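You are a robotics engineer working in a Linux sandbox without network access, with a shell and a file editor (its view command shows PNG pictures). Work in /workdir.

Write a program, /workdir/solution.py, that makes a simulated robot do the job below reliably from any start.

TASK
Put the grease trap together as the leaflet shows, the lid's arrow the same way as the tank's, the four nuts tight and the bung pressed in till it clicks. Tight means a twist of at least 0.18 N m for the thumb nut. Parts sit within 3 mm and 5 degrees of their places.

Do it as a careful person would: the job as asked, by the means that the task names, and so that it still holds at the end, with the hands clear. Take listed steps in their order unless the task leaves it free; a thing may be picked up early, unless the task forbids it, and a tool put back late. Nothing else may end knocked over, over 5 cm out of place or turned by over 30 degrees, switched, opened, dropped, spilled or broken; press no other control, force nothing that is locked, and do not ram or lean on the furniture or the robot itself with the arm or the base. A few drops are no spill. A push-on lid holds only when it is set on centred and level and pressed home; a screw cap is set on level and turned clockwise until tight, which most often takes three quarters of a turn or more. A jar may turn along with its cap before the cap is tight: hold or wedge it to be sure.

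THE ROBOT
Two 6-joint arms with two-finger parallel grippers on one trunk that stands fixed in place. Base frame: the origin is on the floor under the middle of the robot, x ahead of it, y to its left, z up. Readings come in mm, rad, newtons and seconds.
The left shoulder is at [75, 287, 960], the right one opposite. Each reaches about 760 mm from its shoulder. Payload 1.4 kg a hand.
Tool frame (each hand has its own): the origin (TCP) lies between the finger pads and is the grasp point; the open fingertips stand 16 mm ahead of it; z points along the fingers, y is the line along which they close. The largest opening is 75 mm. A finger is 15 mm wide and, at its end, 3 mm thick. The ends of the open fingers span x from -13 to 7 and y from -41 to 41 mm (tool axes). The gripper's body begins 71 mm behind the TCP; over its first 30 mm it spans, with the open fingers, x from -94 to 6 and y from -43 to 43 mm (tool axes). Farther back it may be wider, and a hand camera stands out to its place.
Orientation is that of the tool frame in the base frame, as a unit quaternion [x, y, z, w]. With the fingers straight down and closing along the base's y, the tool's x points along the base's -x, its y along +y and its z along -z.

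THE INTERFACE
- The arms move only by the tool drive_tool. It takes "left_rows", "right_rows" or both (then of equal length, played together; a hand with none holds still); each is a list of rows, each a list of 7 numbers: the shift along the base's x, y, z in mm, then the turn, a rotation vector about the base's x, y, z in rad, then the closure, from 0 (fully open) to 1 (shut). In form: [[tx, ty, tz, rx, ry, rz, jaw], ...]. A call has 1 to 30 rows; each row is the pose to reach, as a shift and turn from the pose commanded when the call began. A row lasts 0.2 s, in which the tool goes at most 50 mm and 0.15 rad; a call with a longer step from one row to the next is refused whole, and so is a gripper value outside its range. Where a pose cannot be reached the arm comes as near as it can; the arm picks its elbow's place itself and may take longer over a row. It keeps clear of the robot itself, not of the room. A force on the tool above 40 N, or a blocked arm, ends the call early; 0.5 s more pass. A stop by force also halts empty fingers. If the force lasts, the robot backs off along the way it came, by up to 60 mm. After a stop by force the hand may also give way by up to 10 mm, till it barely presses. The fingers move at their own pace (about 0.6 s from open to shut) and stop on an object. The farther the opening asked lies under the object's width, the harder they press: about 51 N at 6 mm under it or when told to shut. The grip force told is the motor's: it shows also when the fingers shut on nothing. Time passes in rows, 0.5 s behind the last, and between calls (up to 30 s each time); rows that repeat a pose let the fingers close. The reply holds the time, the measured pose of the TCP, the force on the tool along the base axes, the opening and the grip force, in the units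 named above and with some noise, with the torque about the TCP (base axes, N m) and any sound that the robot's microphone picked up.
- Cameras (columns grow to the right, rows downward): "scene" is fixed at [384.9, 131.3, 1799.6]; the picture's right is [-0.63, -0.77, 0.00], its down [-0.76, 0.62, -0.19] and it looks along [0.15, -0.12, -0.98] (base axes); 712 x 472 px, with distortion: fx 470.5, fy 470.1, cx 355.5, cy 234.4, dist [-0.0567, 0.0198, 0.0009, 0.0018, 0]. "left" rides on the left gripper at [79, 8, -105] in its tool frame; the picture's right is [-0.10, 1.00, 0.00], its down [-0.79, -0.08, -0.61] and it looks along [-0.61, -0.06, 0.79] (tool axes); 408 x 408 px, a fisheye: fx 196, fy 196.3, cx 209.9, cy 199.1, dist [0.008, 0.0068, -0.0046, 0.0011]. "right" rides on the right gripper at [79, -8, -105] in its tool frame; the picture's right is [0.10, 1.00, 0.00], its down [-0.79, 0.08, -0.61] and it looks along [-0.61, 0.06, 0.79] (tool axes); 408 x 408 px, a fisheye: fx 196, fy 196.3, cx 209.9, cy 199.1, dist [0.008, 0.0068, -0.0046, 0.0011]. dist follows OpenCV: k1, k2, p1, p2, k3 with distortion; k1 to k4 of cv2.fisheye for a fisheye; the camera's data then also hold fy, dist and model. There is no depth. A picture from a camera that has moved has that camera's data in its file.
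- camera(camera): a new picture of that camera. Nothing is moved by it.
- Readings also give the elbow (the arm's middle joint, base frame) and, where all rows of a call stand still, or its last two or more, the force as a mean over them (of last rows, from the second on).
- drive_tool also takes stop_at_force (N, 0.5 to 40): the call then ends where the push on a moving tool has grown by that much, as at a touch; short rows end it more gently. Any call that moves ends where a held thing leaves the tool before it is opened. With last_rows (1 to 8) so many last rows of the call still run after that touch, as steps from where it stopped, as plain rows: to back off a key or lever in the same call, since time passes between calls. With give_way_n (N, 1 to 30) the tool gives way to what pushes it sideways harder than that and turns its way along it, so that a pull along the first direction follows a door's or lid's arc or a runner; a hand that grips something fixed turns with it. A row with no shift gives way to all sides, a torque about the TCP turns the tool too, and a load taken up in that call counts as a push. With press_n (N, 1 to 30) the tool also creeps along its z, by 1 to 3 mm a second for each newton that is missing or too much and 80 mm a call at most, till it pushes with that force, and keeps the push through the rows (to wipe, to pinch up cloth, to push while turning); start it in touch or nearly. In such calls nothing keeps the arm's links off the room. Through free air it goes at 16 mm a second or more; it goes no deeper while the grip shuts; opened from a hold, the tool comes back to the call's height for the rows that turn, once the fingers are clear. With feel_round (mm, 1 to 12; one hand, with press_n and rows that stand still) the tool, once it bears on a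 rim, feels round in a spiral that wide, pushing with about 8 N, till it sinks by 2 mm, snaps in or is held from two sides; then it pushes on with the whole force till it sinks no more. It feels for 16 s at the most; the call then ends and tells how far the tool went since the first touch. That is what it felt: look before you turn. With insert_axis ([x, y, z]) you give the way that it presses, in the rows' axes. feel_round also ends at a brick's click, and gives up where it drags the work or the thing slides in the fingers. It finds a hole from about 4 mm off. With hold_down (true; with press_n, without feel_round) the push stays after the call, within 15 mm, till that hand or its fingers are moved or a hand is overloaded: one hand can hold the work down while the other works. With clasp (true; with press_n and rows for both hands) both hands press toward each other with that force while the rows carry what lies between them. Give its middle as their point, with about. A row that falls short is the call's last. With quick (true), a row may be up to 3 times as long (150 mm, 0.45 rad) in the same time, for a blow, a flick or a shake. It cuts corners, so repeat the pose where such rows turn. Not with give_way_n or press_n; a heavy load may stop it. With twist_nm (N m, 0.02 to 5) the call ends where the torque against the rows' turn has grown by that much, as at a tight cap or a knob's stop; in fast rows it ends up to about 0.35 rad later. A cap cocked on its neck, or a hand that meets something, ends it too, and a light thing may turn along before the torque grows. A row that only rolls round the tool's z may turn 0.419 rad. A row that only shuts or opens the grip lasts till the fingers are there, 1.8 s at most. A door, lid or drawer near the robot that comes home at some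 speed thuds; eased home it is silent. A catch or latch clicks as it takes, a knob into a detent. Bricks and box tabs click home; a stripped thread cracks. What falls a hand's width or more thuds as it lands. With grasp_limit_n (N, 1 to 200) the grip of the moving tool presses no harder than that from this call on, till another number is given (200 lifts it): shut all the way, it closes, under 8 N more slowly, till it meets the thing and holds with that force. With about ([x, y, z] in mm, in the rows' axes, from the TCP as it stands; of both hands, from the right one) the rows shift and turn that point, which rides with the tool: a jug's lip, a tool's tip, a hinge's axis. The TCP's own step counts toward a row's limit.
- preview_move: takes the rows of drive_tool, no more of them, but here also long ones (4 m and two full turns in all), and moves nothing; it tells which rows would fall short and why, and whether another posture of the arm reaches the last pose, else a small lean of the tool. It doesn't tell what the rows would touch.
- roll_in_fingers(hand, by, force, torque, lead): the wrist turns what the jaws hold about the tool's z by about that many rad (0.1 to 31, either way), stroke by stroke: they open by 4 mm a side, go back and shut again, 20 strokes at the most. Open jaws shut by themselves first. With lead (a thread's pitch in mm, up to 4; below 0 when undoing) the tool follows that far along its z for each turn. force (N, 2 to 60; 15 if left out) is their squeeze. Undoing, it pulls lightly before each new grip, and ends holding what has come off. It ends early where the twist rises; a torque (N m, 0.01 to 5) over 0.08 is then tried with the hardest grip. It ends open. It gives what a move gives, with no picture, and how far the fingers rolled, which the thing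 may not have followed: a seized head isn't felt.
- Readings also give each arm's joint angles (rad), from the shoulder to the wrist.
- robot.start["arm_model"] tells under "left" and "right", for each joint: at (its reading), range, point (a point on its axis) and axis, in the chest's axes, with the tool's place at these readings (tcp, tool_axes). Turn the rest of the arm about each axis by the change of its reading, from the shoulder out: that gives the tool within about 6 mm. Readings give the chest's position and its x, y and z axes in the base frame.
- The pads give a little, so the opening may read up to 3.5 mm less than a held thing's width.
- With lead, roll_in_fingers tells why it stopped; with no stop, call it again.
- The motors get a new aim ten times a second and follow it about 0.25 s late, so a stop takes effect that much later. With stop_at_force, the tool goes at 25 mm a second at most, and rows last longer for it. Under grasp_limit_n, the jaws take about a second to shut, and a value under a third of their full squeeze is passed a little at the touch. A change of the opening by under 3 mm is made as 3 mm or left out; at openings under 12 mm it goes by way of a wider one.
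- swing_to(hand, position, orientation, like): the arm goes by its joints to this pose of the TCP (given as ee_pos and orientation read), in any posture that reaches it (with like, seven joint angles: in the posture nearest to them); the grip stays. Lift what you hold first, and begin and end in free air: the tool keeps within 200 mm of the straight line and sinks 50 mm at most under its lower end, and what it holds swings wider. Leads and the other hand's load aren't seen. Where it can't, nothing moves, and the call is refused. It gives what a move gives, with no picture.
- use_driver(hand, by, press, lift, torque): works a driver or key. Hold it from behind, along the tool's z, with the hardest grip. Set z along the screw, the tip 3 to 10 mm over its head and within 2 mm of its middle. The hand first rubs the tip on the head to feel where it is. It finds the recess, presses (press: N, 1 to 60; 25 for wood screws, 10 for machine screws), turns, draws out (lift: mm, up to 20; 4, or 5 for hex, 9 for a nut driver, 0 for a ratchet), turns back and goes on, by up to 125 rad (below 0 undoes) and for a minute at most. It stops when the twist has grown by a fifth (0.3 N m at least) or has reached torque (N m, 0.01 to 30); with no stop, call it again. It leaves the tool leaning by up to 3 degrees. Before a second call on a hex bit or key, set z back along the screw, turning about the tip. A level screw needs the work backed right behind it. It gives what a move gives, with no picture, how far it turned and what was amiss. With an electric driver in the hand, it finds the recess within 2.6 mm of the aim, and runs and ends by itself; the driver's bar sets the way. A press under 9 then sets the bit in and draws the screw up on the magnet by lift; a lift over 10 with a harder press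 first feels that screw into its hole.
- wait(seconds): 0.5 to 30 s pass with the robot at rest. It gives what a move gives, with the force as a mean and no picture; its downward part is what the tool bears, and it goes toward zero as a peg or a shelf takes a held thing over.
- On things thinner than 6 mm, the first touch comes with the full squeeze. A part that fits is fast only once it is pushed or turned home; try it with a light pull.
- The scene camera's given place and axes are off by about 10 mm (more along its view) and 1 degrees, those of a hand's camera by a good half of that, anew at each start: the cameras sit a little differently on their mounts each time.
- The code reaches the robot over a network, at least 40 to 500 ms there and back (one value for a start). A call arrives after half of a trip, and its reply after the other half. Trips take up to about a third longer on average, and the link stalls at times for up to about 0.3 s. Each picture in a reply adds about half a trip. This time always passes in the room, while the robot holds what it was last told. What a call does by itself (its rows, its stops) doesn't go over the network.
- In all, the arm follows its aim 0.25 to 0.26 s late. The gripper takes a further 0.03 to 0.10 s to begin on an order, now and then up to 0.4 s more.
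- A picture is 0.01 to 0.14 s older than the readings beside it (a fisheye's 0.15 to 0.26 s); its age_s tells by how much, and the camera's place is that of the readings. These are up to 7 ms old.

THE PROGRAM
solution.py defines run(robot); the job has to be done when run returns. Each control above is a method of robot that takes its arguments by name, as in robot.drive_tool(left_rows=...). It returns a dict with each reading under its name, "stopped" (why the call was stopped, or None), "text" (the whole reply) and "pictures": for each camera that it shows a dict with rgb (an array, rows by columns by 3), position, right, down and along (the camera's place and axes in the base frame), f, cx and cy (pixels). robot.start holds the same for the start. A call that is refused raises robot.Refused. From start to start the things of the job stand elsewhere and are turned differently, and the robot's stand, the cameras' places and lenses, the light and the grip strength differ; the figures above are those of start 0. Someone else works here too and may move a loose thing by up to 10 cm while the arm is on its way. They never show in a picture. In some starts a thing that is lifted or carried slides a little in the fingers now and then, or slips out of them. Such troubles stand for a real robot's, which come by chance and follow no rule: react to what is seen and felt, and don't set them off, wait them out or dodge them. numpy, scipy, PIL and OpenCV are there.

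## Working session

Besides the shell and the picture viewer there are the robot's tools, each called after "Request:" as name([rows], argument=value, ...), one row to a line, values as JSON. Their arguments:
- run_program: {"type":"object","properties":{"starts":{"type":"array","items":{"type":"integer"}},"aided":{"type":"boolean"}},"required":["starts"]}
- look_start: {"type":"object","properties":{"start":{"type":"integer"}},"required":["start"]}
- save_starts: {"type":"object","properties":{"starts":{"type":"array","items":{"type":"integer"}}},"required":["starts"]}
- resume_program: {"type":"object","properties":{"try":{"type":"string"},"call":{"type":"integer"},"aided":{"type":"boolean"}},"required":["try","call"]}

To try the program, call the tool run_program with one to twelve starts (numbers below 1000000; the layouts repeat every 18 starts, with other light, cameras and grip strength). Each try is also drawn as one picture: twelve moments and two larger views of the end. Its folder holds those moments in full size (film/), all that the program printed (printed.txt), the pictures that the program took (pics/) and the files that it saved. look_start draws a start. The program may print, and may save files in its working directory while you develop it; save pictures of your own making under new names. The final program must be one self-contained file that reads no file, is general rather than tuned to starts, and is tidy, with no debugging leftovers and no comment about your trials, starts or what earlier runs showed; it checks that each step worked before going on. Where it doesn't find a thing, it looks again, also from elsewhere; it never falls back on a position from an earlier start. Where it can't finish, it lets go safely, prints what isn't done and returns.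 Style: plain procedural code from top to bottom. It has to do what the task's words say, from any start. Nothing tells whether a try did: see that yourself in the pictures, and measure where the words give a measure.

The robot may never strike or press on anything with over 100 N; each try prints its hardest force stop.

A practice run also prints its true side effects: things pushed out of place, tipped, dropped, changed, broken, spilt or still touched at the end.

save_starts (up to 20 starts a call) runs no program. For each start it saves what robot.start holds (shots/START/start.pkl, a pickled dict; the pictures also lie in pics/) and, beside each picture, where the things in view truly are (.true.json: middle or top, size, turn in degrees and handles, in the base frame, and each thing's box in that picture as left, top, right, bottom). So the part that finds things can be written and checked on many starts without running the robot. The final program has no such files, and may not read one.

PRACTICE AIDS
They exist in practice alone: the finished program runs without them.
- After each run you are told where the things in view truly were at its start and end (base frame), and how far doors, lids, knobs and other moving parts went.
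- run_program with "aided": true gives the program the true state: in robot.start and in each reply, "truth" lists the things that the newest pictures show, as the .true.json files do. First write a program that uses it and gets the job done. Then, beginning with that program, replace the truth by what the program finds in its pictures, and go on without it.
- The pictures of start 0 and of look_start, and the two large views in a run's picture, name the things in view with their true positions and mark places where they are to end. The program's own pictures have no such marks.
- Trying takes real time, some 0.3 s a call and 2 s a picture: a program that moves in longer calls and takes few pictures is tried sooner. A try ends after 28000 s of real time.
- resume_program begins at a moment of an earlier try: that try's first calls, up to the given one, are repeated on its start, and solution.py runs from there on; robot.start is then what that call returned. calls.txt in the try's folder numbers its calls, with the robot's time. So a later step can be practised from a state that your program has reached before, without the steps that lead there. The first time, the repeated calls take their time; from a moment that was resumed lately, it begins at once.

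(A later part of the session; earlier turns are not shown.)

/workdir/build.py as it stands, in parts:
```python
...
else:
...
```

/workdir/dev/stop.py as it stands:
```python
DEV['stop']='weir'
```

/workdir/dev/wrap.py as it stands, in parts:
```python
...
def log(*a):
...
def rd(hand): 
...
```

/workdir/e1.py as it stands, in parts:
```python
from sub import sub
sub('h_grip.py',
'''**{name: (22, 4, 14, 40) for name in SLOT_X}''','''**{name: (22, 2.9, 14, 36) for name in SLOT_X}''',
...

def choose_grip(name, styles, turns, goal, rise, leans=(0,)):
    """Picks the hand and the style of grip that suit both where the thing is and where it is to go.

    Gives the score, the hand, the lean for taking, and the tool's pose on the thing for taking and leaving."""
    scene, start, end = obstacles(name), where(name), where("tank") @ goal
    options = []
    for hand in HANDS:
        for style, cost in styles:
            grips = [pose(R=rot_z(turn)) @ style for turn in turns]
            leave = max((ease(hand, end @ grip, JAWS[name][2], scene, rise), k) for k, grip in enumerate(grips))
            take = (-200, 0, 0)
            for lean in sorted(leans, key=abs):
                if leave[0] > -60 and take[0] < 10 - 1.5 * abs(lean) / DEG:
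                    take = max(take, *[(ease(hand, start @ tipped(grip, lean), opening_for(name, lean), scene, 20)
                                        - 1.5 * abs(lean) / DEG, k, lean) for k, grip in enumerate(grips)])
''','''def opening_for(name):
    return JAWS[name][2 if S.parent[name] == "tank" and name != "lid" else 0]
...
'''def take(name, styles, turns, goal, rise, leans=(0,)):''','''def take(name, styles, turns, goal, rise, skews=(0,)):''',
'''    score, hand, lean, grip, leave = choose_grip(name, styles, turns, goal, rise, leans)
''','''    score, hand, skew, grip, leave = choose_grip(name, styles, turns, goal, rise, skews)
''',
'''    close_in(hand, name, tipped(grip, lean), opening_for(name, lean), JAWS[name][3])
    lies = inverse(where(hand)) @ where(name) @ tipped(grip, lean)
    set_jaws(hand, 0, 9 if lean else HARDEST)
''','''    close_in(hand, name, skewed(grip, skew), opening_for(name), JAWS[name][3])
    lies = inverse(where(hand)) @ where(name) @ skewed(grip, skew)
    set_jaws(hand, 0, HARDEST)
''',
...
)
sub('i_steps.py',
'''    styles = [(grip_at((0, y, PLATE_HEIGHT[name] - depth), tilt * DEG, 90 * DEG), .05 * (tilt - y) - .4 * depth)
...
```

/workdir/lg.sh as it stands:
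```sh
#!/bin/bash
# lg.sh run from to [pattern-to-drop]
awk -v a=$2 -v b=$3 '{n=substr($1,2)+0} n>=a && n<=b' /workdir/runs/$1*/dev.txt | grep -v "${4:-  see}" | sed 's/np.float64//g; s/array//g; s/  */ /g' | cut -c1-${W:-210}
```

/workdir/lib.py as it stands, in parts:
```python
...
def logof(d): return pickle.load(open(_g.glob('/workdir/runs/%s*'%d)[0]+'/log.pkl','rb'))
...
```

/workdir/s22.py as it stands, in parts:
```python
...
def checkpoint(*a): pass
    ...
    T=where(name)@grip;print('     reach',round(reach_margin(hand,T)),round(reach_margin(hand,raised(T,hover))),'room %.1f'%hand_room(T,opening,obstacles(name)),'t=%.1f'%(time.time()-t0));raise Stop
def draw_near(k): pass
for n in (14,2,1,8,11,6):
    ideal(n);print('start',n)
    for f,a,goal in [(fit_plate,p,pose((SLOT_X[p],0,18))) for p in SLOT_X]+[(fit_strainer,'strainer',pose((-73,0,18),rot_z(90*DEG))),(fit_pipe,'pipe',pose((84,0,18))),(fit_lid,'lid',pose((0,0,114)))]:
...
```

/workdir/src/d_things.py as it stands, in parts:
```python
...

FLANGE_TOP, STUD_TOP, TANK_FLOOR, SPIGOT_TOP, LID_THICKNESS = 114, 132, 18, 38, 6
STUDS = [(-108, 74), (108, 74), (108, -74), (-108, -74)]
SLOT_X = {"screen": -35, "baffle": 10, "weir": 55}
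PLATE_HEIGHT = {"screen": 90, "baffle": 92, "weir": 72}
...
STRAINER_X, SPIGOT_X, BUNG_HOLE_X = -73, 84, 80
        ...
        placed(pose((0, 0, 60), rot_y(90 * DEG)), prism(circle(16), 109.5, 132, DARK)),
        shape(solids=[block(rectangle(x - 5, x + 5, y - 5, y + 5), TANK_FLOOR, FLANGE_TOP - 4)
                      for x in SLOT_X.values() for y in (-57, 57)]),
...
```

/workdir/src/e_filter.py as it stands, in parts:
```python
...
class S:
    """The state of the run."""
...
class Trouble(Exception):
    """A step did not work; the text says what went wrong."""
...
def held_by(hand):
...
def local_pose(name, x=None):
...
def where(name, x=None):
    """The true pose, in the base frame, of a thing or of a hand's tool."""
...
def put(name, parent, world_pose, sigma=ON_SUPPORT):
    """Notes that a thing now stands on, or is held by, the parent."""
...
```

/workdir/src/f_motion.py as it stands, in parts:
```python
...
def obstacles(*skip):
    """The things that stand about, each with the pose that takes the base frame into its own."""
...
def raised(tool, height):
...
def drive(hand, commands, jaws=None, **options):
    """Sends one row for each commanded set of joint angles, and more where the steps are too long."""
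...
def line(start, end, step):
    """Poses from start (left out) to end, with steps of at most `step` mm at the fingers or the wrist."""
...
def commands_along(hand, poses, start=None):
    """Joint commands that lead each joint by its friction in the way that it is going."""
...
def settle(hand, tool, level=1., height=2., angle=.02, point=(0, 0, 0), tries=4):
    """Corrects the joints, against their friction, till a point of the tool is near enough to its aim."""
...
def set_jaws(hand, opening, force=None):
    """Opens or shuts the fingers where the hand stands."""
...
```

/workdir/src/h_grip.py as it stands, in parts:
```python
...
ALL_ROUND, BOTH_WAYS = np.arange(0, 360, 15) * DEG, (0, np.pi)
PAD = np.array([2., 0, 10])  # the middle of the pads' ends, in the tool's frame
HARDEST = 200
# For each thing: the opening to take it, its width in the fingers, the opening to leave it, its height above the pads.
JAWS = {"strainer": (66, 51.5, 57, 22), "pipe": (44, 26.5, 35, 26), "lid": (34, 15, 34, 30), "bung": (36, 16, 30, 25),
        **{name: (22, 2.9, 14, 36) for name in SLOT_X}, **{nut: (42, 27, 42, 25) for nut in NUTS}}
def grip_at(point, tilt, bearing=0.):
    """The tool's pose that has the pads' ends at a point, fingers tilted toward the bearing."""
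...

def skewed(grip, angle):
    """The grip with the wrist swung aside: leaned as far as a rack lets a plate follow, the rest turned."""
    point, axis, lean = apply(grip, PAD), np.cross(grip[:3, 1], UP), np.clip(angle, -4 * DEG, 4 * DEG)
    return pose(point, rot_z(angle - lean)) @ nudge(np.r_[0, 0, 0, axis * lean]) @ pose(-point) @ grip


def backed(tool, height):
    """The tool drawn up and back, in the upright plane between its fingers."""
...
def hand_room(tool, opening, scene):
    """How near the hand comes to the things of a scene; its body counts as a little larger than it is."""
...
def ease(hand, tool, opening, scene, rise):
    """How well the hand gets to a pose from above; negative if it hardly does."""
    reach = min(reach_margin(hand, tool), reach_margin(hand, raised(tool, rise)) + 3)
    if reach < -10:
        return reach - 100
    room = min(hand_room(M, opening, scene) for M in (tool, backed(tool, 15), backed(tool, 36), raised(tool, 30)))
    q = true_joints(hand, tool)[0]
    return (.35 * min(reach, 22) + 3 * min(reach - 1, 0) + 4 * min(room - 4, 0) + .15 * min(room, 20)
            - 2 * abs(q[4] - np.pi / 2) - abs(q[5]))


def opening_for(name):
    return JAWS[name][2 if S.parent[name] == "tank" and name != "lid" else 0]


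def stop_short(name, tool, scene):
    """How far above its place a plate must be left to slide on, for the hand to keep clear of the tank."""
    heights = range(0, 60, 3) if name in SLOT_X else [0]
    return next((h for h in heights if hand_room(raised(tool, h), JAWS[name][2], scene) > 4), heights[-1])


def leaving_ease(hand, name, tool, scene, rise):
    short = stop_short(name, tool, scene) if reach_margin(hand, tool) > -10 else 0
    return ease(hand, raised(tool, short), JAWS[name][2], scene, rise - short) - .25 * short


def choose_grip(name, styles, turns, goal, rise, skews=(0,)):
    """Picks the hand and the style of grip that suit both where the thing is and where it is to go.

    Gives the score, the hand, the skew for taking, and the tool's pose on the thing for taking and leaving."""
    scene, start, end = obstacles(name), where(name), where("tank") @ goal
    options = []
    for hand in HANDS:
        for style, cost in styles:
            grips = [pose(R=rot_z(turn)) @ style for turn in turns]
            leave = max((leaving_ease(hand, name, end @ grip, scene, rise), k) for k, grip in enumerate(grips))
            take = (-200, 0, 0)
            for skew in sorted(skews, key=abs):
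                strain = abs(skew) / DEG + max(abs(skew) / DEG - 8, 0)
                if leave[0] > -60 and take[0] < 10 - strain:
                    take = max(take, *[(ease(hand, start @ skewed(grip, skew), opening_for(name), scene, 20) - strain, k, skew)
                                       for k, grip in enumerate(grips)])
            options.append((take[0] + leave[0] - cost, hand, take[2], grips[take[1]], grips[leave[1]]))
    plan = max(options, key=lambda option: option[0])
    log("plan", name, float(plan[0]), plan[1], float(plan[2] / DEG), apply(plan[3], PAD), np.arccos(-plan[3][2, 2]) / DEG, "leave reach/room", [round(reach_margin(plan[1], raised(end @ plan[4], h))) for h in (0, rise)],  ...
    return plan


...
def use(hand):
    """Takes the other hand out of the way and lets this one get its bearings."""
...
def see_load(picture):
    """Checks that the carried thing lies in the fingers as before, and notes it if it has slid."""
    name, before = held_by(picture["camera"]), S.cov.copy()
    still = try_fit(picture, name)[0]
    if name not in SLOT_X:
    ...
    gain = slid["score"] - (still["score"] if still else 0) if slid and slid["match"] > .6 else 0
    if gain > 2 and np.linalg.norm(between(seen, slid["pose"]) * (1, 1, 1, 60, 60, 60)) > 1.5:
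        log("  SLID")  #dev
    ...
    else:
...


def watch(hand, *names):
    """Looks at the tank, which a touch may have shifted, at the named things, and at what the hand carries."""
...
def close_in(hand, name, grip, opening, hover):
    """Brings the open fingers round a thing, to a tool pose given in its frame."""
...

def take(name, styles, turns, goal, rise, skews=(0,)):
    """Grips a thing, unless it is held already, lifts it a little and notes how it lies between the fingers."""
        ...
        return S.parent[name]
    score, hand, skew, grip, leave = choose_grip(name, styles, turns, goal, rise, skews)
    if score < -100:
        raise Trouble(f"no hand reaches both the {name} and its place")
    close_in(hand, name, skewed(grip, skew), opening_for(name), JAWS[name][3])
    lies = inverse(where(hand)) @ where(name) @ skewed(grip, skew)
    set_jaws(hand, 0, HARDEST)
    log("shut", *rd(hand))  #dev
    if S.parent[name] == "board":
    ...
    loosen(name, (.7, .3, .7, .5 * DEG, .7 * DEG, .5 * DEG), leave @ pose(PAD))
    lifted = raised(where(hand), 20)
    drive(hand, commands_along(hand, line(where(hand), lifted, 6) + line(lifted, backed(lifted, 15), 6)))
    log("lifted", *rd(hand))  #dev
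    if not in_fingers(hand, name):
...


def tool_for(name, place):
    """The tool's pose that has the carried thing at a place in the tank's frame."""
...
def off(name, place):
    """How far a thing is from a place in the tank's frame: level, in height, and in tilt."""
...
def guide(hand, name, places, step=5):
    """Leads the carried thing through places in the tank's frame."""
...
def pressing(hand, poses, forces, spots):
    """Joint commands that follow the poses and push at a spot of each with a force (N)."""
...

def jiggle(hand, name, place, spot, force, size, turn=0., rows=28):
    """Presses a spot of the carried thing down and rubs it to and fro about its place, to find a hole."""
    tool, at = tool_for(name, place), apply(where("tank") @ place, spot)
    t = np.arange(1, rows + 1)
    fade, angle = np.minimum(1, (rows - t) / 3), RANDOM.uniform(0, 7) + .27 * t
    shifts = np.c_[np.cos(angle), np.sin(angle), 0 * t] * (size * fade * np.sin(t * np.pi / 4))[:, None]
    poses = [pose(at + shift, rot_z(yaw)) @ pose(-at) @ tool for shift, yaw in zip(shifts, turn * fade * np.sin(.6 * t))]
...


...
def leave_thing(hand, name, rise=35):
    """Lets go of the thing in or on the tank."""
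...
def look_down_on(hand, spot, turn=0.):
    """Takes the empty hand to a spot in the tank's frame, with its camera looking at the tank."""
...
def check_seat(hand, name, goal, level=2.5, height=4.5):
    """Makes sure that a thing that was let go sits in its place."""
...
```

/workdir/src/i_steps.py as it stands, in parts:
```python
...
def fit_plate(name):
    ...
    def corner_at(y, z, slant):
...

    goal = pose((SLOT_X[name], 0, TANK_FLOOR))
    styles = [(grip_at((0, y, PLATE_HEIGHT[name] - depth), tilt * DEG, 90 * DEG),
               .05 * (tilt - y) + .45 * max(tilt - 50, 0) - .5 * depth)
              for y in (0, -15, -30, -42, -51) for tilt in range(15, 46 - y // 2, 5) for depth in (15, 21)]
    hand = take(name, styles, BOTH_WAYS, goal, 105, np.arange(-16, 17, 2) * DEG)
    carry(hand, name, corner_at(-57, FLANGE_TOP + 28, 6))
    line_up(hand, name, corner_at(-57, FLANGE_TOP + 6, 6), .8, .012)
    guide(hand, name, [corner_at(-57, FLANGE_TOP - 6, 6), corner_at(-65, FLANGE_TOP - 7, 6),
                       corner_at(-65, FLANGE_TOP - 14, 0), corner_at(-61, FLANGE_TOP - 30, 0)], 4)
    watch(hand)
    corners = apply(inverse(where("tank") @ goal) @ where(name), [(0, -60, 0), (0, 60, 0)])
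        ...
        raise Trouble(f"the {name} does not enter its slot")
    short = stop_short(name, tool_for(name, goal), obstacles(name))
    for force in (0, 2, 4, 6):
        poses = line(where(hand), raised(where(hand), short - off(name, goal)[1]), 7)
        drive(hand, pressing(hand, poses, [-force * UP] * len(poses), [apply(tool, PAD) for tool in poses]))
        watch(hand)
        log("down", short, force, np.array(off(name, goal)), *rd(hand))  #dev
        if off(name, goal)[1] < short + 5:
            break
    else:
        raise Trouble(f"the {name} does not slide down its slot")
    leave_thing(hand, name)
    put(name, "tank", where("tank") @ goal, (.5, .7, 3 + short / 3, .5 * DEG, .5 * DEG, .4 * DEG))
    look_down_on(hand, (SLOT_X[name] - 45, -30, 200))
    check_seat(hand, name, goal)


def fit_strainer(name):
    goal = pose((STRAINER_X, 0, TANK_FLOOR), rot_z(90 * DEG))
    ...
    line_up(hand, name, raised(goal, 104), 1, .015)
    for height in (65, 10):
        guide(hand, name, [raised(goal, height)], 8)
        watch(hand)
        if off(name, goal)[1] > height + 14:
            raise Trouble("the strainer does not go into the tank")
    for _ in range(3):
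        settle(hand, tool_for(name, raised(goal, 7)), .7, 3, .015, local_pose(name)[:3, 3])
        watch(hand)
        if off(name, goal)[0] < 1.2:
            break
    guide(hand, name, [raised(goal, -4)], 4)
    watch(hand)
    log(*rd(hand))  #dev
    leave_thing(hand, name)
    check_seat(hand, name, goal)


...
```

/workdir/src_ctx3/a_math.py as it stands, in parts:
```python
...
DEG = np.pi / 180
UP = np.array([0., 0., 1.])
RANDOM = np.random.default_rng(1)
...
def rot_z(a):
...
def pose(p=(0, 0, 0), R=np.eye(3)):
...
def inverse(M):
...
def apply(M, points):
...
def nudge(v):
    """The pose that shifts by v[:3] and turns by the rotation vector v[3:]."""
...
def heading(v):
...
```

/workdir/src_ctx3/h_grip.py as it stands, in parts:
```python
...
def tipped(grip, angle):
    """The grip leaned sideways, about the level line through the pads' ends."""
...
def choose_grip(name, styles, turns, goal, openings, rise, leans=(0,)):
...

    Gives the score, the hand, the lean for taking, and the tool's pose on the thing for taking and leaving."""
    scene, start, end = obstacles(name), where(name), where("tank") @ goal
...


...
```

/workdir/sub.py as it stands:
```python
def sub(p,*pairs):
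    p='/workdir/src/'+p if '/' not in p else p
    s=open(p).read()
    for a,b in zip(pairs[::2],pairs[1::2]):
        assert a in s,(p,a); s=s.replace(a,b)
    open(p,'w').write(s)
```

View /workdir/v/a.png

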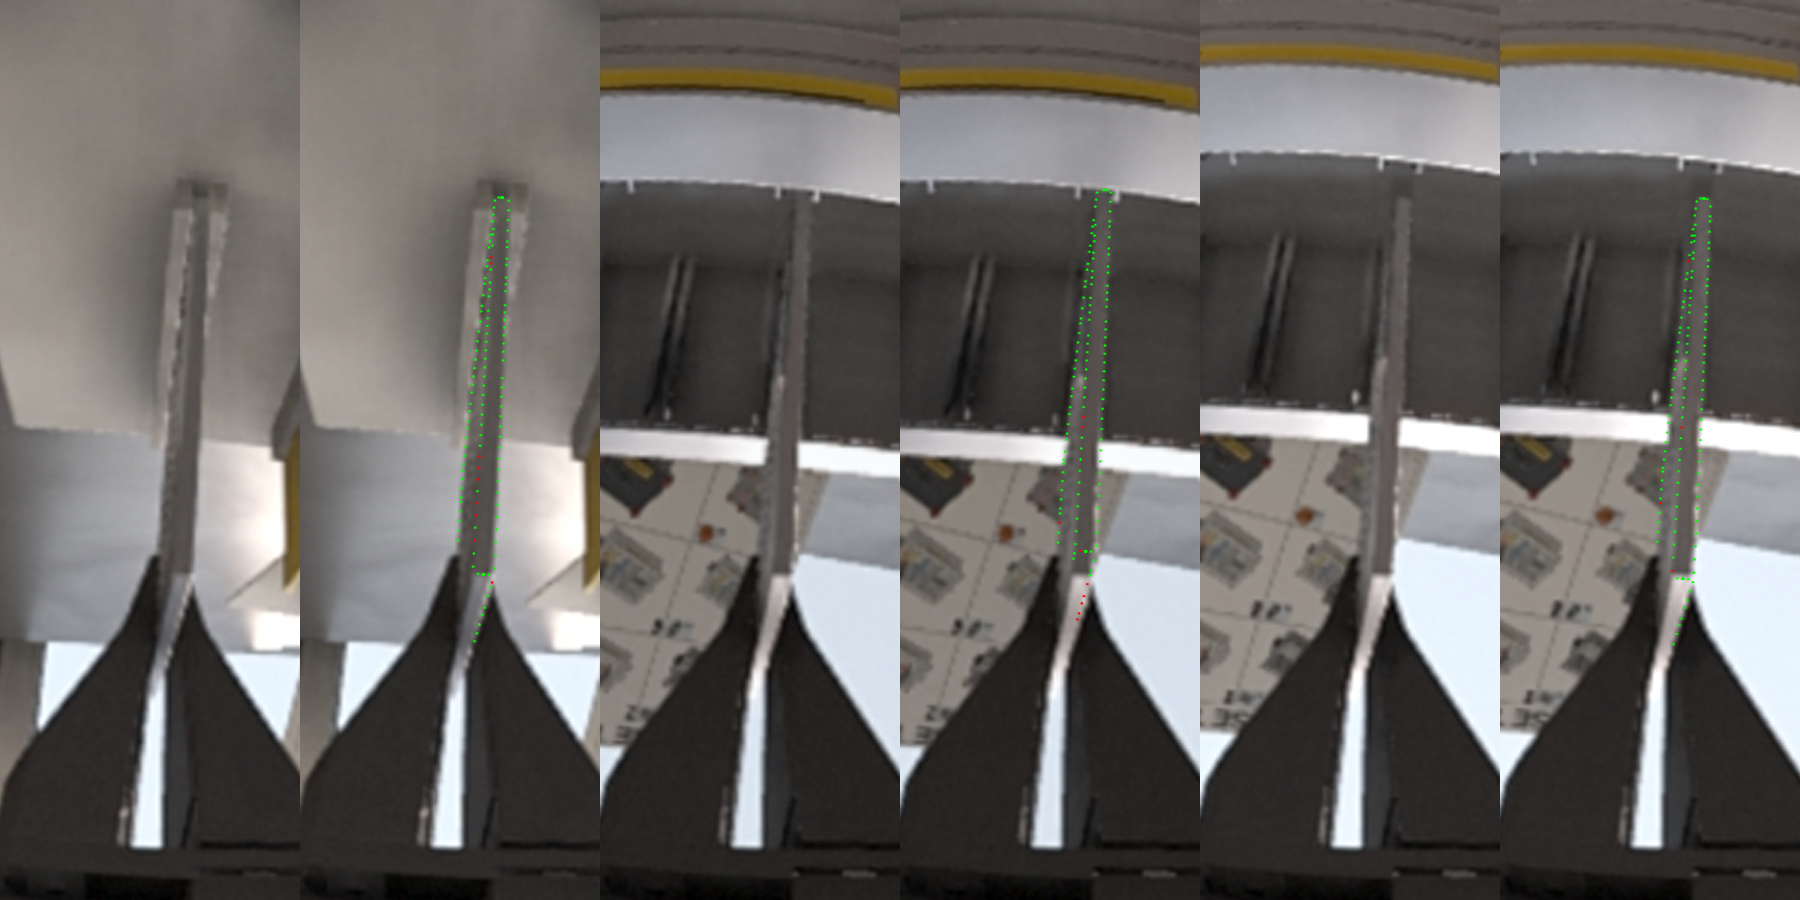

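```bash
cd /workdir && cat > e2.py <<'EOF'
from sub import sub
sub('h_grip.py',
'''JAWS = {"strainer": (66, 51.5, 57, 22)''','''JAWS = {"strainer": (72, 57, 63, 22)''',
'''def skewed(grip, angle):
    """The grip with the wrist swung aside: leaned as far as a rack lets a plate follow, the rest turned."""
    point, axis, lean = apply(grip, PAD), np.cross(grip[:3, 1], UP), np.clip(angle, -4 * DEG, 4 * DEG)
    return pose(point, rot_z(angle - lean)) @ nudge(np.r_[0, 0, 0, axis * lean]) @ pose(-point) @ grip
''','''def tipped(grip, lean):
    """The grip leaned sideways, about a level line through the middle of what the pads cover."""
    point, axis = apply(grip, PAD) + 5 * UP, np.cross(grip[:3, 1], UP)
    return nudge(np.r_[point, axis * lean]) @ pose(-point) @ grip
''',
'''3 * min(reach - 1, 0)''','''3 * min(reach - 6, 0)''',
'''def opening_for(name):
    return JAWS[name][2 if S.parent[name] == "tank" and name != "lid" else 0]
''','''def opening_for(name, lean):
    return JAWS[name][2] if S.parent[name] == "tank" and name != "lid" else JAWS[name][0] + .6 * abs(lean) / DEG
''',
'''    """How far above its place a plate must be left to slide on, for the hand to keep clear of the tank."""
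    heights = range(0, 60, 3) if name in SLOT_X else [0]
    return next((h for h in heights if hand_room(raised(tool, h), JAWS[name][2], scene) > 4), heights[-1])
''','''    """How far above its place a thing must be left to slide on, for the hand to keep clear of the tank."""
    heights = range(0, 40, 2) if name in ("strainer", *SLOT_X) else [0]
    return next((h for h in heights if hand_room(raised(tool, h), JAWS[name][2], scene) > 2), heights[-1])
''',
'''- .25 * short''','''- .5 * short''',
'''goal, rise, skews=(0,)):
    """Picks''','''goal, rise, leans=(0,)):
    """Picks''',
'the skew for taking','the lean for taking',
'''            for skew in sorted(skews, key=abs):
                strain = abs(skew) / DEG + max(abs(skew) / DEG - 8, 0)
                if leave[0] > -60 and take[0] < 10 - strain:
                    take = max(take, *[(ease(hand, start @ skewed(grip, skew), opening_for(name), scene, 20) - strain, k, skew)
                                       for k, grip in enumerate(grips)])
''','''            for lean in sorted(leans, key=abs):
                if leave[0] > -60 and take[0] < 10 - abs(lean) / DEG:
                    take = max(take, *[(ease(hand, start @ tipped(grip, lean), opening_for(name, lean), scene, 20)
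                                        - abs(lean) / DEG, k, lean) for k, grip in enumerate(grips)])
''',
'''* (1, 1, 1, 60, 60, 60)) > 1.5:''','''* (1, 1, 1, 60, 60, 60)) > (4.5 if name in SLOT_X else 1.5):''',
'''def take(name, styles, turns, goal, rise, skews=(0,)):''','''def lift_out(hand, push):
    """Lifts the thing just gripped; a plate gripped aslant is pushed upright meanwhile, lest it bind in its rack."""
    foot, start = where(held_by(hand))[:3, 3], where(hand)
    poses = line(start, raised(start, 24), 4)
    poses += line(poses[-1], backed(poses[-1], 12), 6)
    drive(hand, pressing(hand, poses, [push * (M[2, 3] < start[2, 3] + 26) for M in poses], [foot] * len(poses)))


def take(name, styles, turns, goal, rise, leans=(0,)):''',
'''    score, hand, skew, grip, leave = choose_grip(name, styles, turns, goal, rise, skews)
''','''    score, hand, lean, grip, leave = choose_grip(name, styles, turns, goal, rise, leans)
    if hand not in S.oriented:
        use(hand)
        score, hand, lean, grip, leave = choose_grip(name, styles, turns, goal, rise, leans)
''',
'''    close_in(hand, name, skewed(grip, skew), opening_for(name), JAWS[name][3])
    lies = inverse(where(hand)) @ where(name) @ skewed(grip, skew)
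    set_jaws(hand, 0, HARDEST)
''','''    close_in(hand, name, tipped(grip, lean), opening_for(name, lean), JAWS[name][3])
    checkpoint("round " + name)  #dev
    lies = inverse(where(hand)) @ where(name) @ tipped(grip, lean)
    squeeze = 15 if abs(lean) > 5 * DEG else HARDEST
    set_jaws(hand, 0, squeeze)
''',
'''    lifted = raised(where(hand), 20)
    drive(hand, commands_along(hand, line(where(hand), lifted, 6) + line(lifted, backed(lifted, 15), 6)))
''','''    lift_out(hand, where(hand)[:3, 1] * (1, 1, 0) * np.sign(where(hand)[2, 1]) * 3.5 * (squeeze < HARDEST))
    log("lifted", *rd(hand))  #dev
    if squeeze < HARDEST:
        set_jaws(hand, 0, HARDEST)
''',
'''def jiggle(hand, name, place, spot, force, size, turn=0., rows=28):
    """Presses a spot of the carried thing down and rubs it to and fro about its place, to find a hole."""''',
'''def jiggle(hand, name, place, spot, force, size, turn=0., rows=28):
    """Presses a spot of the carried thing down and rubs it to and fro about its place, to find a hole or a slot."""''',
'''    fade, angle = np.minimum(1, (rows - t) / 3), RANDOM.uniform(0, 7) + .27 * t
''','''    fade = np.minimum(1, (rows - t) / 3)
    angle = heading(where("tank")[:3, 0]) + (RANDOM.uniform(0, 7) + .27 * t) * (name not in SLOT_X)
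''')
sub('i_steps.py',
'''    styles = [(grip_at((0, y, PLATE_HEIGHT[name] - depth), tilt * DEG, 90 * DEG),
               .05 * (tilt - y) + .45 * max(tilt - 50, 0) - .5 * depth)
              for y in (0, -15, -30, -42, -51) for tilt in range(15, 46 - y // 2, 5) for depth in (15, 21)]
    hand = take(name, styles, BOTH_WAYS, goal, 105, np.arange(-16, 17, 2) * DEG)
''','''    styles = [(grip_at((0, y, PLATE_HEIGHT[name] - depth), tilt * DEG, 90 * DEG), .05 * tilt - .15 * y - .4 * depth)
              for tilt in range(15, 46, 5) for y in (0, -15, -30) for depth in (15, 21)]
    hand = take(name, styles, BOTH_WAYS, goal, 105, np.arange(-32, 33, 2) * DEG)
''',
'''    guide(hand, name, [corner_at(-57, FLANGE_TOP - 6, 6), corner_at(-65, FLANGE_TOP - 7, 6),
                       corner_at(-65, FLANGE_TOP - 14, 0), corner_at(-61, FLANGE_TOP - 30, 0)], 4)
''','''    guide(hand, name, [corner_at(-57, RIB_TOP, 6)], 4)
    jiggle(hand, name, corner_at(-57, RIB_TOP - 1, 6), (0, -60, 0), 2, 2, rows=14)
    guide(hand, name, [corner_at(-60, RIB_TOP - 6, 6), corner_at(-65, RIB_TOP - 6, 6), corner_at(-65, RIB_TOP - 8, 3.5)], 4)
    jiggle(hand, name, corner_at(-64, RIB_TOP - 8, 3), (0, 60, 0), 1.5, 2, rows=14)
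    guide(hand, name, [corner_at(-63, RIB_TOP - 12, 0), corner_at(-61, RIB_TOP - 25, 0)], 4)
''',
'''    for height in (65, 10):
        guide(hand, name, [raised(goal, height)], 8)
        watch(hand)
        if off(name, goal)[1] > height + 14:
            raise Trouble("the strainer does not go into the tank")
    for _ in range(3):
        settle(hand, tool_for(name, raised(goal, 7)), .7, 3, .015, local_pose(name)[:3, 3])
        watch(hand)
        if off(name, goal)[0] < 1.2:
            break
    guide(hand, name, [raised(goal, -4)], 4)
    watch(hand)
    log(*rd(hand))  #dev
    leave_thing(hand, name)
    check_seat(hand, name, goal)
''','''    short = stop_short(name, tool_for(name, goal), obstacles(name))
    for height in (65, short):
        guide(hand, name, [raised(goal, height)], 8)
        watch(hand)
        if off(name, goal)[1] > height + 14:
            raise Trouble("the strainer does not go into the tank")
    for _ in range(3):
        settle(hand, tool_for(name, raised(goal, short)), .6, 2, .012, local_pose(name)[:3, 3])
        watch(hand)
        if off(name, goal)[0] < 1:
            break
    log(short, *rd(hand))  #dev
    leave_thing(hand, name)
    put(name, "tank", where("tank") @ goal, (2, 2, 3, .5 * DEG, .5 * DEG, 1 * DEG))
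    look_down_on(hand, (STRAINER_X + 30, -30, 200))
    check_seat(hand, name, goal)
''')
sub('d_things.py','''FLANGE_TOP, STUD_TOP, TANK_FLOOR, SPIGOT_TOP, LID_THICKNESS = 114, 132, 18, 38, 6''','''FLANGE_TOP, STUD_TOP, RIB_TOP, TANK_FLOOR, SPIGOT_TOP, LID_THICKNESS = 114, 132, 109, 18, 38, 6''',
'TANK_FLOOR, FLANGE_TOP - 4)','TANK_FLOOR, RIB_TOP)')
EOF
python3 e2.py && sed -i 's/^def draw_near(k): pass/def draw_near(k): pass\ndef use(h): pass/; s/(14,2,1,8,11,6)/(14,2,1,4,11)/; s/    ideal(n);print/    ideal(n);S.oriented=list(HANDS);print/' s22.py && python3 s22.py
```

```text
start 14
plan screen -10.21 left -32.00 [ 0.  0. 69.] 35.00 leave reach/room [186, 134] 19.10
     reach 20 14 room 5.6 t=1.5
plan baffle 15.29 left -8.00 [ 0.  0. 71.] 35.00 leave reach/room [152, 105] 19.10
     reach 25 16 room 12.0 t=2.0
plan weir -2.51 left -24.00 [ 0.  0. 51.] 25.00 leave reach/room [94, 54] 14.30
     reach 19 12 room 4.8 t=2.4
plan strainer 0.90 left 0.00 [ 0.  0. 86.] 25.00 leave reach/room [167, 107] -1.40
     reach 37 31 room 20.3 t=0.2
plan pipe -0.24 left 0.00 [ 0.  0. 72.] 55.00 leave reach/room [167, 167] 1.40
     reach 69 65 room 37.0 t=2.9
plan lid 18.01 left 0.00 [ 0.  0. 16.] 0.00 leave reach/room [39, 19] 14.00
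     reach 180 158 room 10.0 t=0.3
start 2
plan screen -6.52 left -28.00 [ 0.  0. 69.] 35.00 leave reach/room [181, 140] 19.10
     reach 18 11 room 7.5 t=1.6
plan baffle 18.66 left -4.00 [ 0.  0. 71.] 35.00 leave reach/room [160, 112] 19.10
     reach 22 13 room 11.2 t=1.8
plan weir 0.57 left -22.00 [ 0.  0. 51.] 25.00 leave reach/room [102, 61] 14.30
     reach 21 15 room 6.0 t=2.1
plan strainer 2.36 left 0.00 [ 0.  0. 86.] 20.00 leave reach/room [151, 89] -1.20
     reach 29 22 room 24.7 t=0.2
plan pipe -0.19 left 0.00 [ 0.  0. 72.] 55.00 leave reach/room [159, 175] 1.40
     reach 82 78 room 37.0 t=2.7
plan lid 18.15 left 0.00 [ 0.  0. 16.] 0.00 leave reach/room [44, 23] 14.00
     reach 176 155 room 10.0 t=0.3
start 1
plan screen -0.06 left -22.00 [ 0.  0. 69.] 35.00 leave reach/room [171, 149] 19.10
     reach 17 10 room 11.6 t=1.4
plan baffle 23.28 left 0.00 [ 0.  0. 71.] 35.00 leave reach/room [173, 123] 19.10
     reach 27 18 room 10.4 t=1.6
plan weir 5.45 left -16.00 [ 0.  0. 51.] 25.00 leave reach/room [115, 74] 14.30
     reach 18 11 room 6.6 t=2.5
plan strainer 4.05 left 0.00 [ 0.  0. 86.] 15.00 leave reach/room [137, 71] -1.40
     reach 29 22 room 32.4 t=0.2
plan pipe 12.98 left 0.00 [ 0.  0. 66.] 35.00 leave reach/room [114, 72] 5.40
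     reach 26 20 room 37.0 t=3.2
plan lid 18.01 left 0.00 [ 0.  0. 16.] 0.00 leave reach/room [53, 30] 14.00
     reach 172 151 room 10.0 t=0.3
start 4
plan screen 3.96 left -18.00 [ 0.  0. 69.] 35.00 leave reach/room [155, 163] 19.10
     reach 17 10 room 13.7 t=1.5
plan baffle 25.14 left 0.00 [ 0.  0. 71.] 30.00 leave reach/room [172, 120] 19.10
     reach 27 18 room 22.1 t=1.6
plan weir 9.90 left -12.00 [ 0.  0. 51.] 25.00 leave reach/room [131, 88] 14.30
     reach 19 11 room 9.0 t=2.4
plan strainer 4.64 left 0.00 [ 0.  0. 86.] 10.00 leave reach/room [134, 54] -1.50
     reach 21 15 room 37.0 t=0.2
plan pipe 13.66 left 0.00 [ 0. -0. 60.] 30.00 leave reach/room [120, 77] 6.90
     reach 16 11 room 37.0 t=3.5
plan lid 18.01 left 0.00 [ 0.  0. 16.] 0.00 leave reach/room [62, 40] 14.00
     reach 180 157 room 10.0 t=0.4
start 11
plan screen 26.88 right 0.00 [ 0.  0. 69.] 30.00 leave reach/room [75, 35] 22.10
     reach 170 158 room 25.5 t=1.6
plan baffle 27.57 right 0.00 [ 0.  0. 71.] 20.00 leave reach/room [66, 24] 21.90
     reach 120 107 room 27.3 t=3.2
plan weir 27.70 right 0.00 [ 0.  0. 51.] 15.00 leave reach/room [76, 37] 16.30
     reach 109 99 room 26.8 t=3.2
plan strainer -3.41 right 0.00 [ 0.  0. 86.] 35.00 leave reach/room [61, 19] -1.10
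     reach 72 72 room 37.0 t=0.4
plan pipe 17.47 right 0.00 [ 0.  0. 60.] 10.00 leave reach/room [68, 21] 7.10
     reach 160 167 room 37.0 t=5.6
plan lid 15.31 left 0.00 [ 0.  0. 16.] 25.00 leave reach/room [37, 25] 12.30
     reach 127 135 room 8.3 t=0.5
```

```bash
cd /workdir && python3 - <<'EOF'
from sub import sub
sub('h_grip.py','take[0] < 10 - abs(lean) / DEG:','take[0] < 10 - 1.4 * abs(lean) / DEG:','''                                        - abs(lean) / DEG, k''','''                                        - 1.4 * abs(lean) / DEG, k''')
EOF
echo "DEV['troubles']=2;DEV['stop']='strainer'" > dev/stop.py; python3 build.py dev/stop.py
```

```text
(no output)
```

Request:
run_program(starts=[14,1], aided=true)

```text
start 14: the program ran to its end; ended at 86 s after 48 calls; force stops 0; side effects: none; picture: runs/030_start14/film.png
truly, at the start (base frame, mm): grease trap tank middle [472.0, 393.0, 818.0], turned -37.0 degrees; perforated screen middle [719.0, 240.0, 797.0], turned -37.0 degrees; arched baffle middle [638.0, 299.0, 798.0], turned -37.0 degrees; low weir middle [679.0, 270.0, 788.0], turned -37.0 degrees; crumb strainer middle [575.0, 171.0, 798.0], turned 53.0 degrees; outlet pipe middle [663.0, 106.0, 792.0], turned -37.0 degrees; trap lid middle [236.0, 516.0, 768.0], turned 53.0 degrees; thumb nut middle [284.0, 350.0, 761.0], turned -37.0 degrees; thumb nut middle [332.0, 314.0, 761.0], turned -37.0 degrees; thumb nut middle [380.0, 278.0, 761.0], turned -37.0 degrees; thumb nut middle [428.0, 242.0, 761.0], turned -37.0 degrees; inspection bung middle [476.0, 207.0, 765.0], turned -37.0 degrees; white parts board middle [447.0, 360.0, 754.0], turned -37.0 degrees
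truly, at the end (base frame, mm): grease trap tank middle [472.0, 393.0, 818.0], turned -37.0 degrees; perforated screen middle [716.0, 241.0, 797.0], turned -37.0 degrees; arched baffle middle [638.0, 299.0, 798.0], turned -37.0 degrees; low weir middle [679.0, 269.0, 788.0], turned -37.0 degrees; crumb strainer middle [574.0, 171.0, 798.0], turned 53.0 degrees; outlet pipe middle [663.0, 106.0, 792.0], turned -37.0 degrees; trap lid middle [236.0, 516.0, 768.0], turned 53.0 degrees; thumb nut middle [284.0, 350.0, 761.0], turned -37.0 degrees; thumb nut middle [332.0, 314.0, 761.0], turned -37.0 degrees; thumb nut middle [380.0, 278.0, 761.0], turned -37.0 degrees; thumb nut middle [428.0, 242.0, 761.0], turned -37.0 degrees; inspection bung middle [476.0, 207.0, 765.0], turned -37.0 degrees; white parts board middle [447.0, 360.0, 754.0], turned -37.0 degrees; tart middle [200.0, 741.0, 754.0], turned -168.0 degrees; grease trap leaflet middle [646.0, 622.0, 873.0], turned -40.0 degrees
screen: the screen is not in the fingers
screen: the screen is not to be seen
screen: the screen is not to be seen
EXC SystemExit()

start 1: the program ran to its end; ended at 94 s after 56 calls; force stops 0; side effects: gt screen is still touched; picture: runs/030_start1/film.png
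truly, at the start (base frame, mm): grease trap tank middle [463.0, 373.0, 818.0], turned -46.0 degrees; perforated screen middle [682.0, 182.0, 797.0], turned -46.0 degrees; arched baffle middle [613.0, 254.0, 798.0], turned -46.0 degrees; low weir middle [648.0, 218.0, 788.0], turned -46.0 degrees; crumb strainer middle [529.0, 137.0, 798.0], turned 44.0 degrees; outlet pipe middle [606.0, 59.0, 792.0], turned -46.0 degrees; trap lid middle [250.0, 531.0, 768.0], turned 44.0 degrees; thumb nut middle [270.0, 360.0, 761.0], turned -46.0 degrees; thumb nut middle [312.0, 317.0, 761.0], turned -46.0 degrees; thumb nut middle [354.0, 274.0, 761.0], turned -46.0 degrees; thumb nut middle [396.0, 231.0, 761.0], turned -46.0 degrees; inspection bung middle [438.0, 188.0, 765.0], turned -46.0 degrees; white parts board middle [433.0, 344.0, 754.0], turned -46.0 degrees; grease trap leaflet middle [604.0, 667.0, 873.0], turned -30.0 degrees; tart middle [200.0, 741.0, 754.0], turned -168.0 degrees
truly, at the end (base frame, mm): grease trap tank middle [463.0, 373.0, 818.0], turned -46.0 degrees; perforated screen middle [441.0, 404.0, 878.0], turned -45.0 degrees; arched baffle middle [613.0, 254.0, 798.0], turned -46.0 degrees; low weir middle [648.0, 218.0, 788.0], turned -46.0 degrees; crumb strainer middle [529.0, 137.0, 798.0], turned 44.0 degrees; outlet pipe middle [606.0, 59.0, 792.0], turned -46.0 degrees; trap lid middle [250.0, 531.0, 768.0], turned 44.0 degrees; thumb nut middle [312.0, 317.0, 761.0], turned -46.0 degrees; thumb nut middle [354.0, 274.0, 761.0], turned -46.0 degrees; thumb nut middle [396.0, 231.0, 761.0], turned -46.0 degrees; inspection bung middle [438.0, 188.0, 765.0], turned -46.0 degrees; white parts board middle [433.0, 344.0, 754.0],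 turned -46.0 degrees; grease trap leaflet middle [604.0, 667.0, 873.0], turned -30.0 degrees; tart middle [200.0, 741.0, 754.0], turned -168.0 degrees
screen: the screen does not enter its slot
screen: the screen does not enter its slot
EXC SystemExit()
```

```bash
cd /workdir && W=190 ./lg.sh 030_start14 0 400 "  see\|  load\|crept" | head -120
```

```text
[0] == done finding the kit t=0 real=3
[0] far 0 402.05
[0] == done bringing the tank within reach t=0 real=3
[0] plan screen -15.70 left -24.00 [ 0. 0. 69.] 35.00 leave reach/room [169, 150] 19.10
[4] plan screen -27.07 left -32.00 [ 0. 0. 69.] 35.00 leave reach/room [174, 124] 19.10
[8] truth screen [289.3 26.5 0. ] yaw 0.00 tilt 0 | belief [290.6 24.7 0. ] yaw -0.0 tilt 0.7
[17] closed in [-0.1 -0.8 -0.7 0.4 -0.1 -0.2]
[17] == round screen t=29 real=22
[18] shut F [-8. 0.9 0.3] T [16. 19. -8.] open 15.80 grip 12.50 lag [ 2.6 -0.6 -6.3 -15.4 -11.9 20.4]
[19] lifted F [11.3 -0.3 -5.4] T [ 23. 26. -13.] open 12.20 grip 11.00 lag [ 10.4 -60.6 5. 43.9 0.2 11.1]
[20] lifted F [ 5.6 -0.5 -6.8] T [ 66. 108. -15.] open 9.60 grip 52.40 lag [ 8.3 -55.2 3.7 31.4 -5.8 39.8]
[20] TROUBLE screen the screen is not in the fingers
[20] == trouble screen t=36 real=27
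[32] TROUBLE in recover screen the screen is not to be seen
[32] plan screen -39.42 left -32.00 [ 0. -15. 75.] 45.00 leave reach/room [161, 162] 7.70
[48] TROUBLE screen the screen is not to be seen
[48] == trouble screen t=86 real=51
[48] EXC le "solution.py", line 1824, in attempt
 step(argument)
 ~~~~^^^^^^^^^^
 File "solution.py", line 1552, in fit_plate
 hand = take(name, styles, BOTH_WAYS, goal, 105, np.arange(-32, 33, 2) * DEG)
 File "solution.py", line 1355, in take
 close_in(hand, name, tipped(grip, lean), opening_for(name, lean), JAWS[name][3])
 ~~~~~~~~^^^^^^^^^^^^^^^^^^^^^^^^^^^^^^^^^^^^^^^^^^^^^^^^^^^^^^^^^^^^^^^^^^^^^^^^
 File "solution.py", line 1323, in close_in
 confirm(hand, name)
 ~~~~~~~^^^^^^^^^^^^
 File "solution.py", line 1310, in confirm
 ~~~~^^^^^^^^^^^^
 File "solution.py", line 1153, in seek
 raise Trouble(f"the {name} is not to be seen")
<run_path>.Trouble: the screen is not to be seen

During handling of the above exception, another exception occurred:

Traceback (most recent call last):
 File "solution.py", line 1927, in run
 try: main(robot)
 ~~~~^^^^^^^
 File "solution.py", line 1860, in run
 while steps and attempt(*steps[0]):
 ~~~~~~~^^^^^^^^^^^
 File "solution.py", line 1939, in attempt
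 S.step=what; r=_att0(what,*a)
 ~~~~~^^^^^^^^^
 File "solution.py", line 1830, in attempt
 checkpoint("trouble " + what) #dev
 ~~~~~~~~~~^^^^^^^^^^^^^^^^^^^
 File "solution.py", line 1946, in checkpoint
 if DEV.get('stop')==label or DEV['nt']>=DEV.get('troubles',99): raise SystemExit
 ^^^^^^^^^^^^^^^^
SystemExit

[48] end real=51
```

```bash
cd /workdir && W=190 ./lg.sh 030_start1/ 0 400 "  see\|crept" | head -60;  W=190 ./lg.sh 030_start14 18 33 "xxx" | head -60; python3 - <<'EOF'
exec(open('lib.py').read())
np.set_printoptions(precision=1,suppress=True,linewidth=200)
L=logof('030_start14')
for c in L['calls']:
    if 16<=c['n']<=21:
        o=c['out'];print(c['n'],c['name'],len(c['k'].get('left_rows',[])),np.array(o['left_ee_pos']),np.array(o['left_joint angles'])[[0,1,3,4,5,6]].round(2).tolist(),np.array(o['left_contact_force']),np.array(o['left_wrist_torque'])*100)
        print(np.array(c['k'].get('left_rows',[]))[:,:3].T)
EOF
```

```text
[18] shut F [-8. 0.9 0.3] T [16. 19. -8.] open 15.80 grip 12.50 lag [ 2.6 -0.6 -6.3 -15.4 -11.9 20.4]
[19] lifted F [11.3 -0.3 -5.4] T [ 23. 26. -13.] open 12.20 grip 11.00 lag [ 10.4 -60.6 5. 43.9 0.2 11.1]
[20] lifted F [ 5.6 -0.5 -6.8] T [ 66. 108. -15.] open 9.60 grip 52.40 lag [ 8.3 -55.2 3.7 31.4 -5.8 39.8]
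[20] TROUBLE screen the screen is not in the fingers
[20] == trouble screen t=36 real=27
[24] see left board True 424 0.78 [-0.4 0.5 -0.1 0. -0. 0.1]
[24] see left tank True 62 0.89 [-0.1 0. -0. -0. -0. -0. ]
[24] see left screen False 75 0.48 [0. 0. 0. 0. 0. 0.]
[26] see left board True 507 0.75 [ 1.3 0.4 0.2 0.1 -0.1 0. ]
[26] see left tank True 159 0.76 [ 0.2 -0. 0. 0. 0. -0. ]
[26] see left screen False 53 0.47 [0. 0. 0. 0. 0. 0.]
[28] see left board True 510 0.78 [-0.4 -0.4 -0.6 -0.2 0. 0. ]
[28] see left tank True 133 0.80 [ 0.2 0.1 -0.2 -0. -0. -0. ]
[28] see left screen False 44 0.47 [0. 0. 0. 0. 0. 0.]
[30] see left board True 559 0.78 [-0.5 -1. -0.2 -0.1 0. 0. ]
[30] see left tank True 182 0.84 [ 0. -0.2 0.1 0. -0. 0. ]
[30] see left screen False 65 0.47 [0. 0. 0. 0. 0. 0.]
[32] see scene board True 798 0.80 [ 0. -0.1 -0.1 -0.1 0. 0. ]
[32] see scene tank True 244 0.81 [ 0.1 -0.1 -0. -0.1 -0. -0. ]
[32] see scene screen False 38 0.54 [0. 0. 0. 0. 0. 0.]
[32] TROUBLE in recover screen the screen is not to be seen
[32] plan screen -39.42 left -32.00 [ 0. -15. 75.] 45.00 leave reach/room [161, 162] 7.70
16 drive_tool 1 [720.3 234.3 821.7] [0.11, 1.2, 0.76, 0.45, 1.84, 1.1] [-4.1 -0.1 -0.2] [ 1. -3.  3.]
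[[ 3.8]
 [-3.6]
 [ 2.5]]
17 drive_tool 1 [719.3 235.2 821.3] [0.11, 1.2, 0.77, 0.45, 1.84, 1.1] [ 4.7 -1.3 -0.5] [ 1.  3. -1.]
[[-4.5]
 [ 3.8]
 [-5.5]]
18 drive_tool 2 [714.4 238.5 820.6] [0.11, 1.19, 0.77, 0.48, 1.86, 1.09] [-8.   0.9  0.3] [16. 19. -8.]
[[ 0.  0.]
 [ 0.  0.]
 [-0. -0.]]
19 drive_tool 10 [710.5 238.8 828.6] [0.11, 1.18, 0.74, 0.54, 1.88, 1.09] [11.3 -0.3 -5.4] [ 23.  26. -13.]
[[ 16.4  16.5  16.5  16.5  16.6  16.6  16.6  -5.6  -8.   -9.3]
 [-11.9 -12.  -12.1 -12.1 -12.1 -12.2 -12.2   0.2  -0.9  -2. ]
 [ 35.2  39.4  43.   46.6  50.2  53.9  57.5  32.   34.   38. ]]
20 drive_tool 2 [707.5 239.4 829.4] [0.12, 1.18, 0.74, 0.55, 1.88, 1.06] [ 5.6 -0.5 -6.8] [ 66. 108. -15.]
[[0. 0.]
 [0. 0.]
 [0. 0.]]
21 drive_tool 3 [708.2 241.3 828.9] [0.11, 1.18, 0.74, 0.55, 1.88, 1.05] [-2.3  0.5 -1. ] [ 5.  1. -6.]
[[ -2.2  -2.2  -2.2]
 [  9.4   9.4   9.4]
 [-35.  -35.  -35. ]]awk: fatal: cannot open file `/workdir/runs/030_start1/*/dev.txt' for reading: No such file or directory
```

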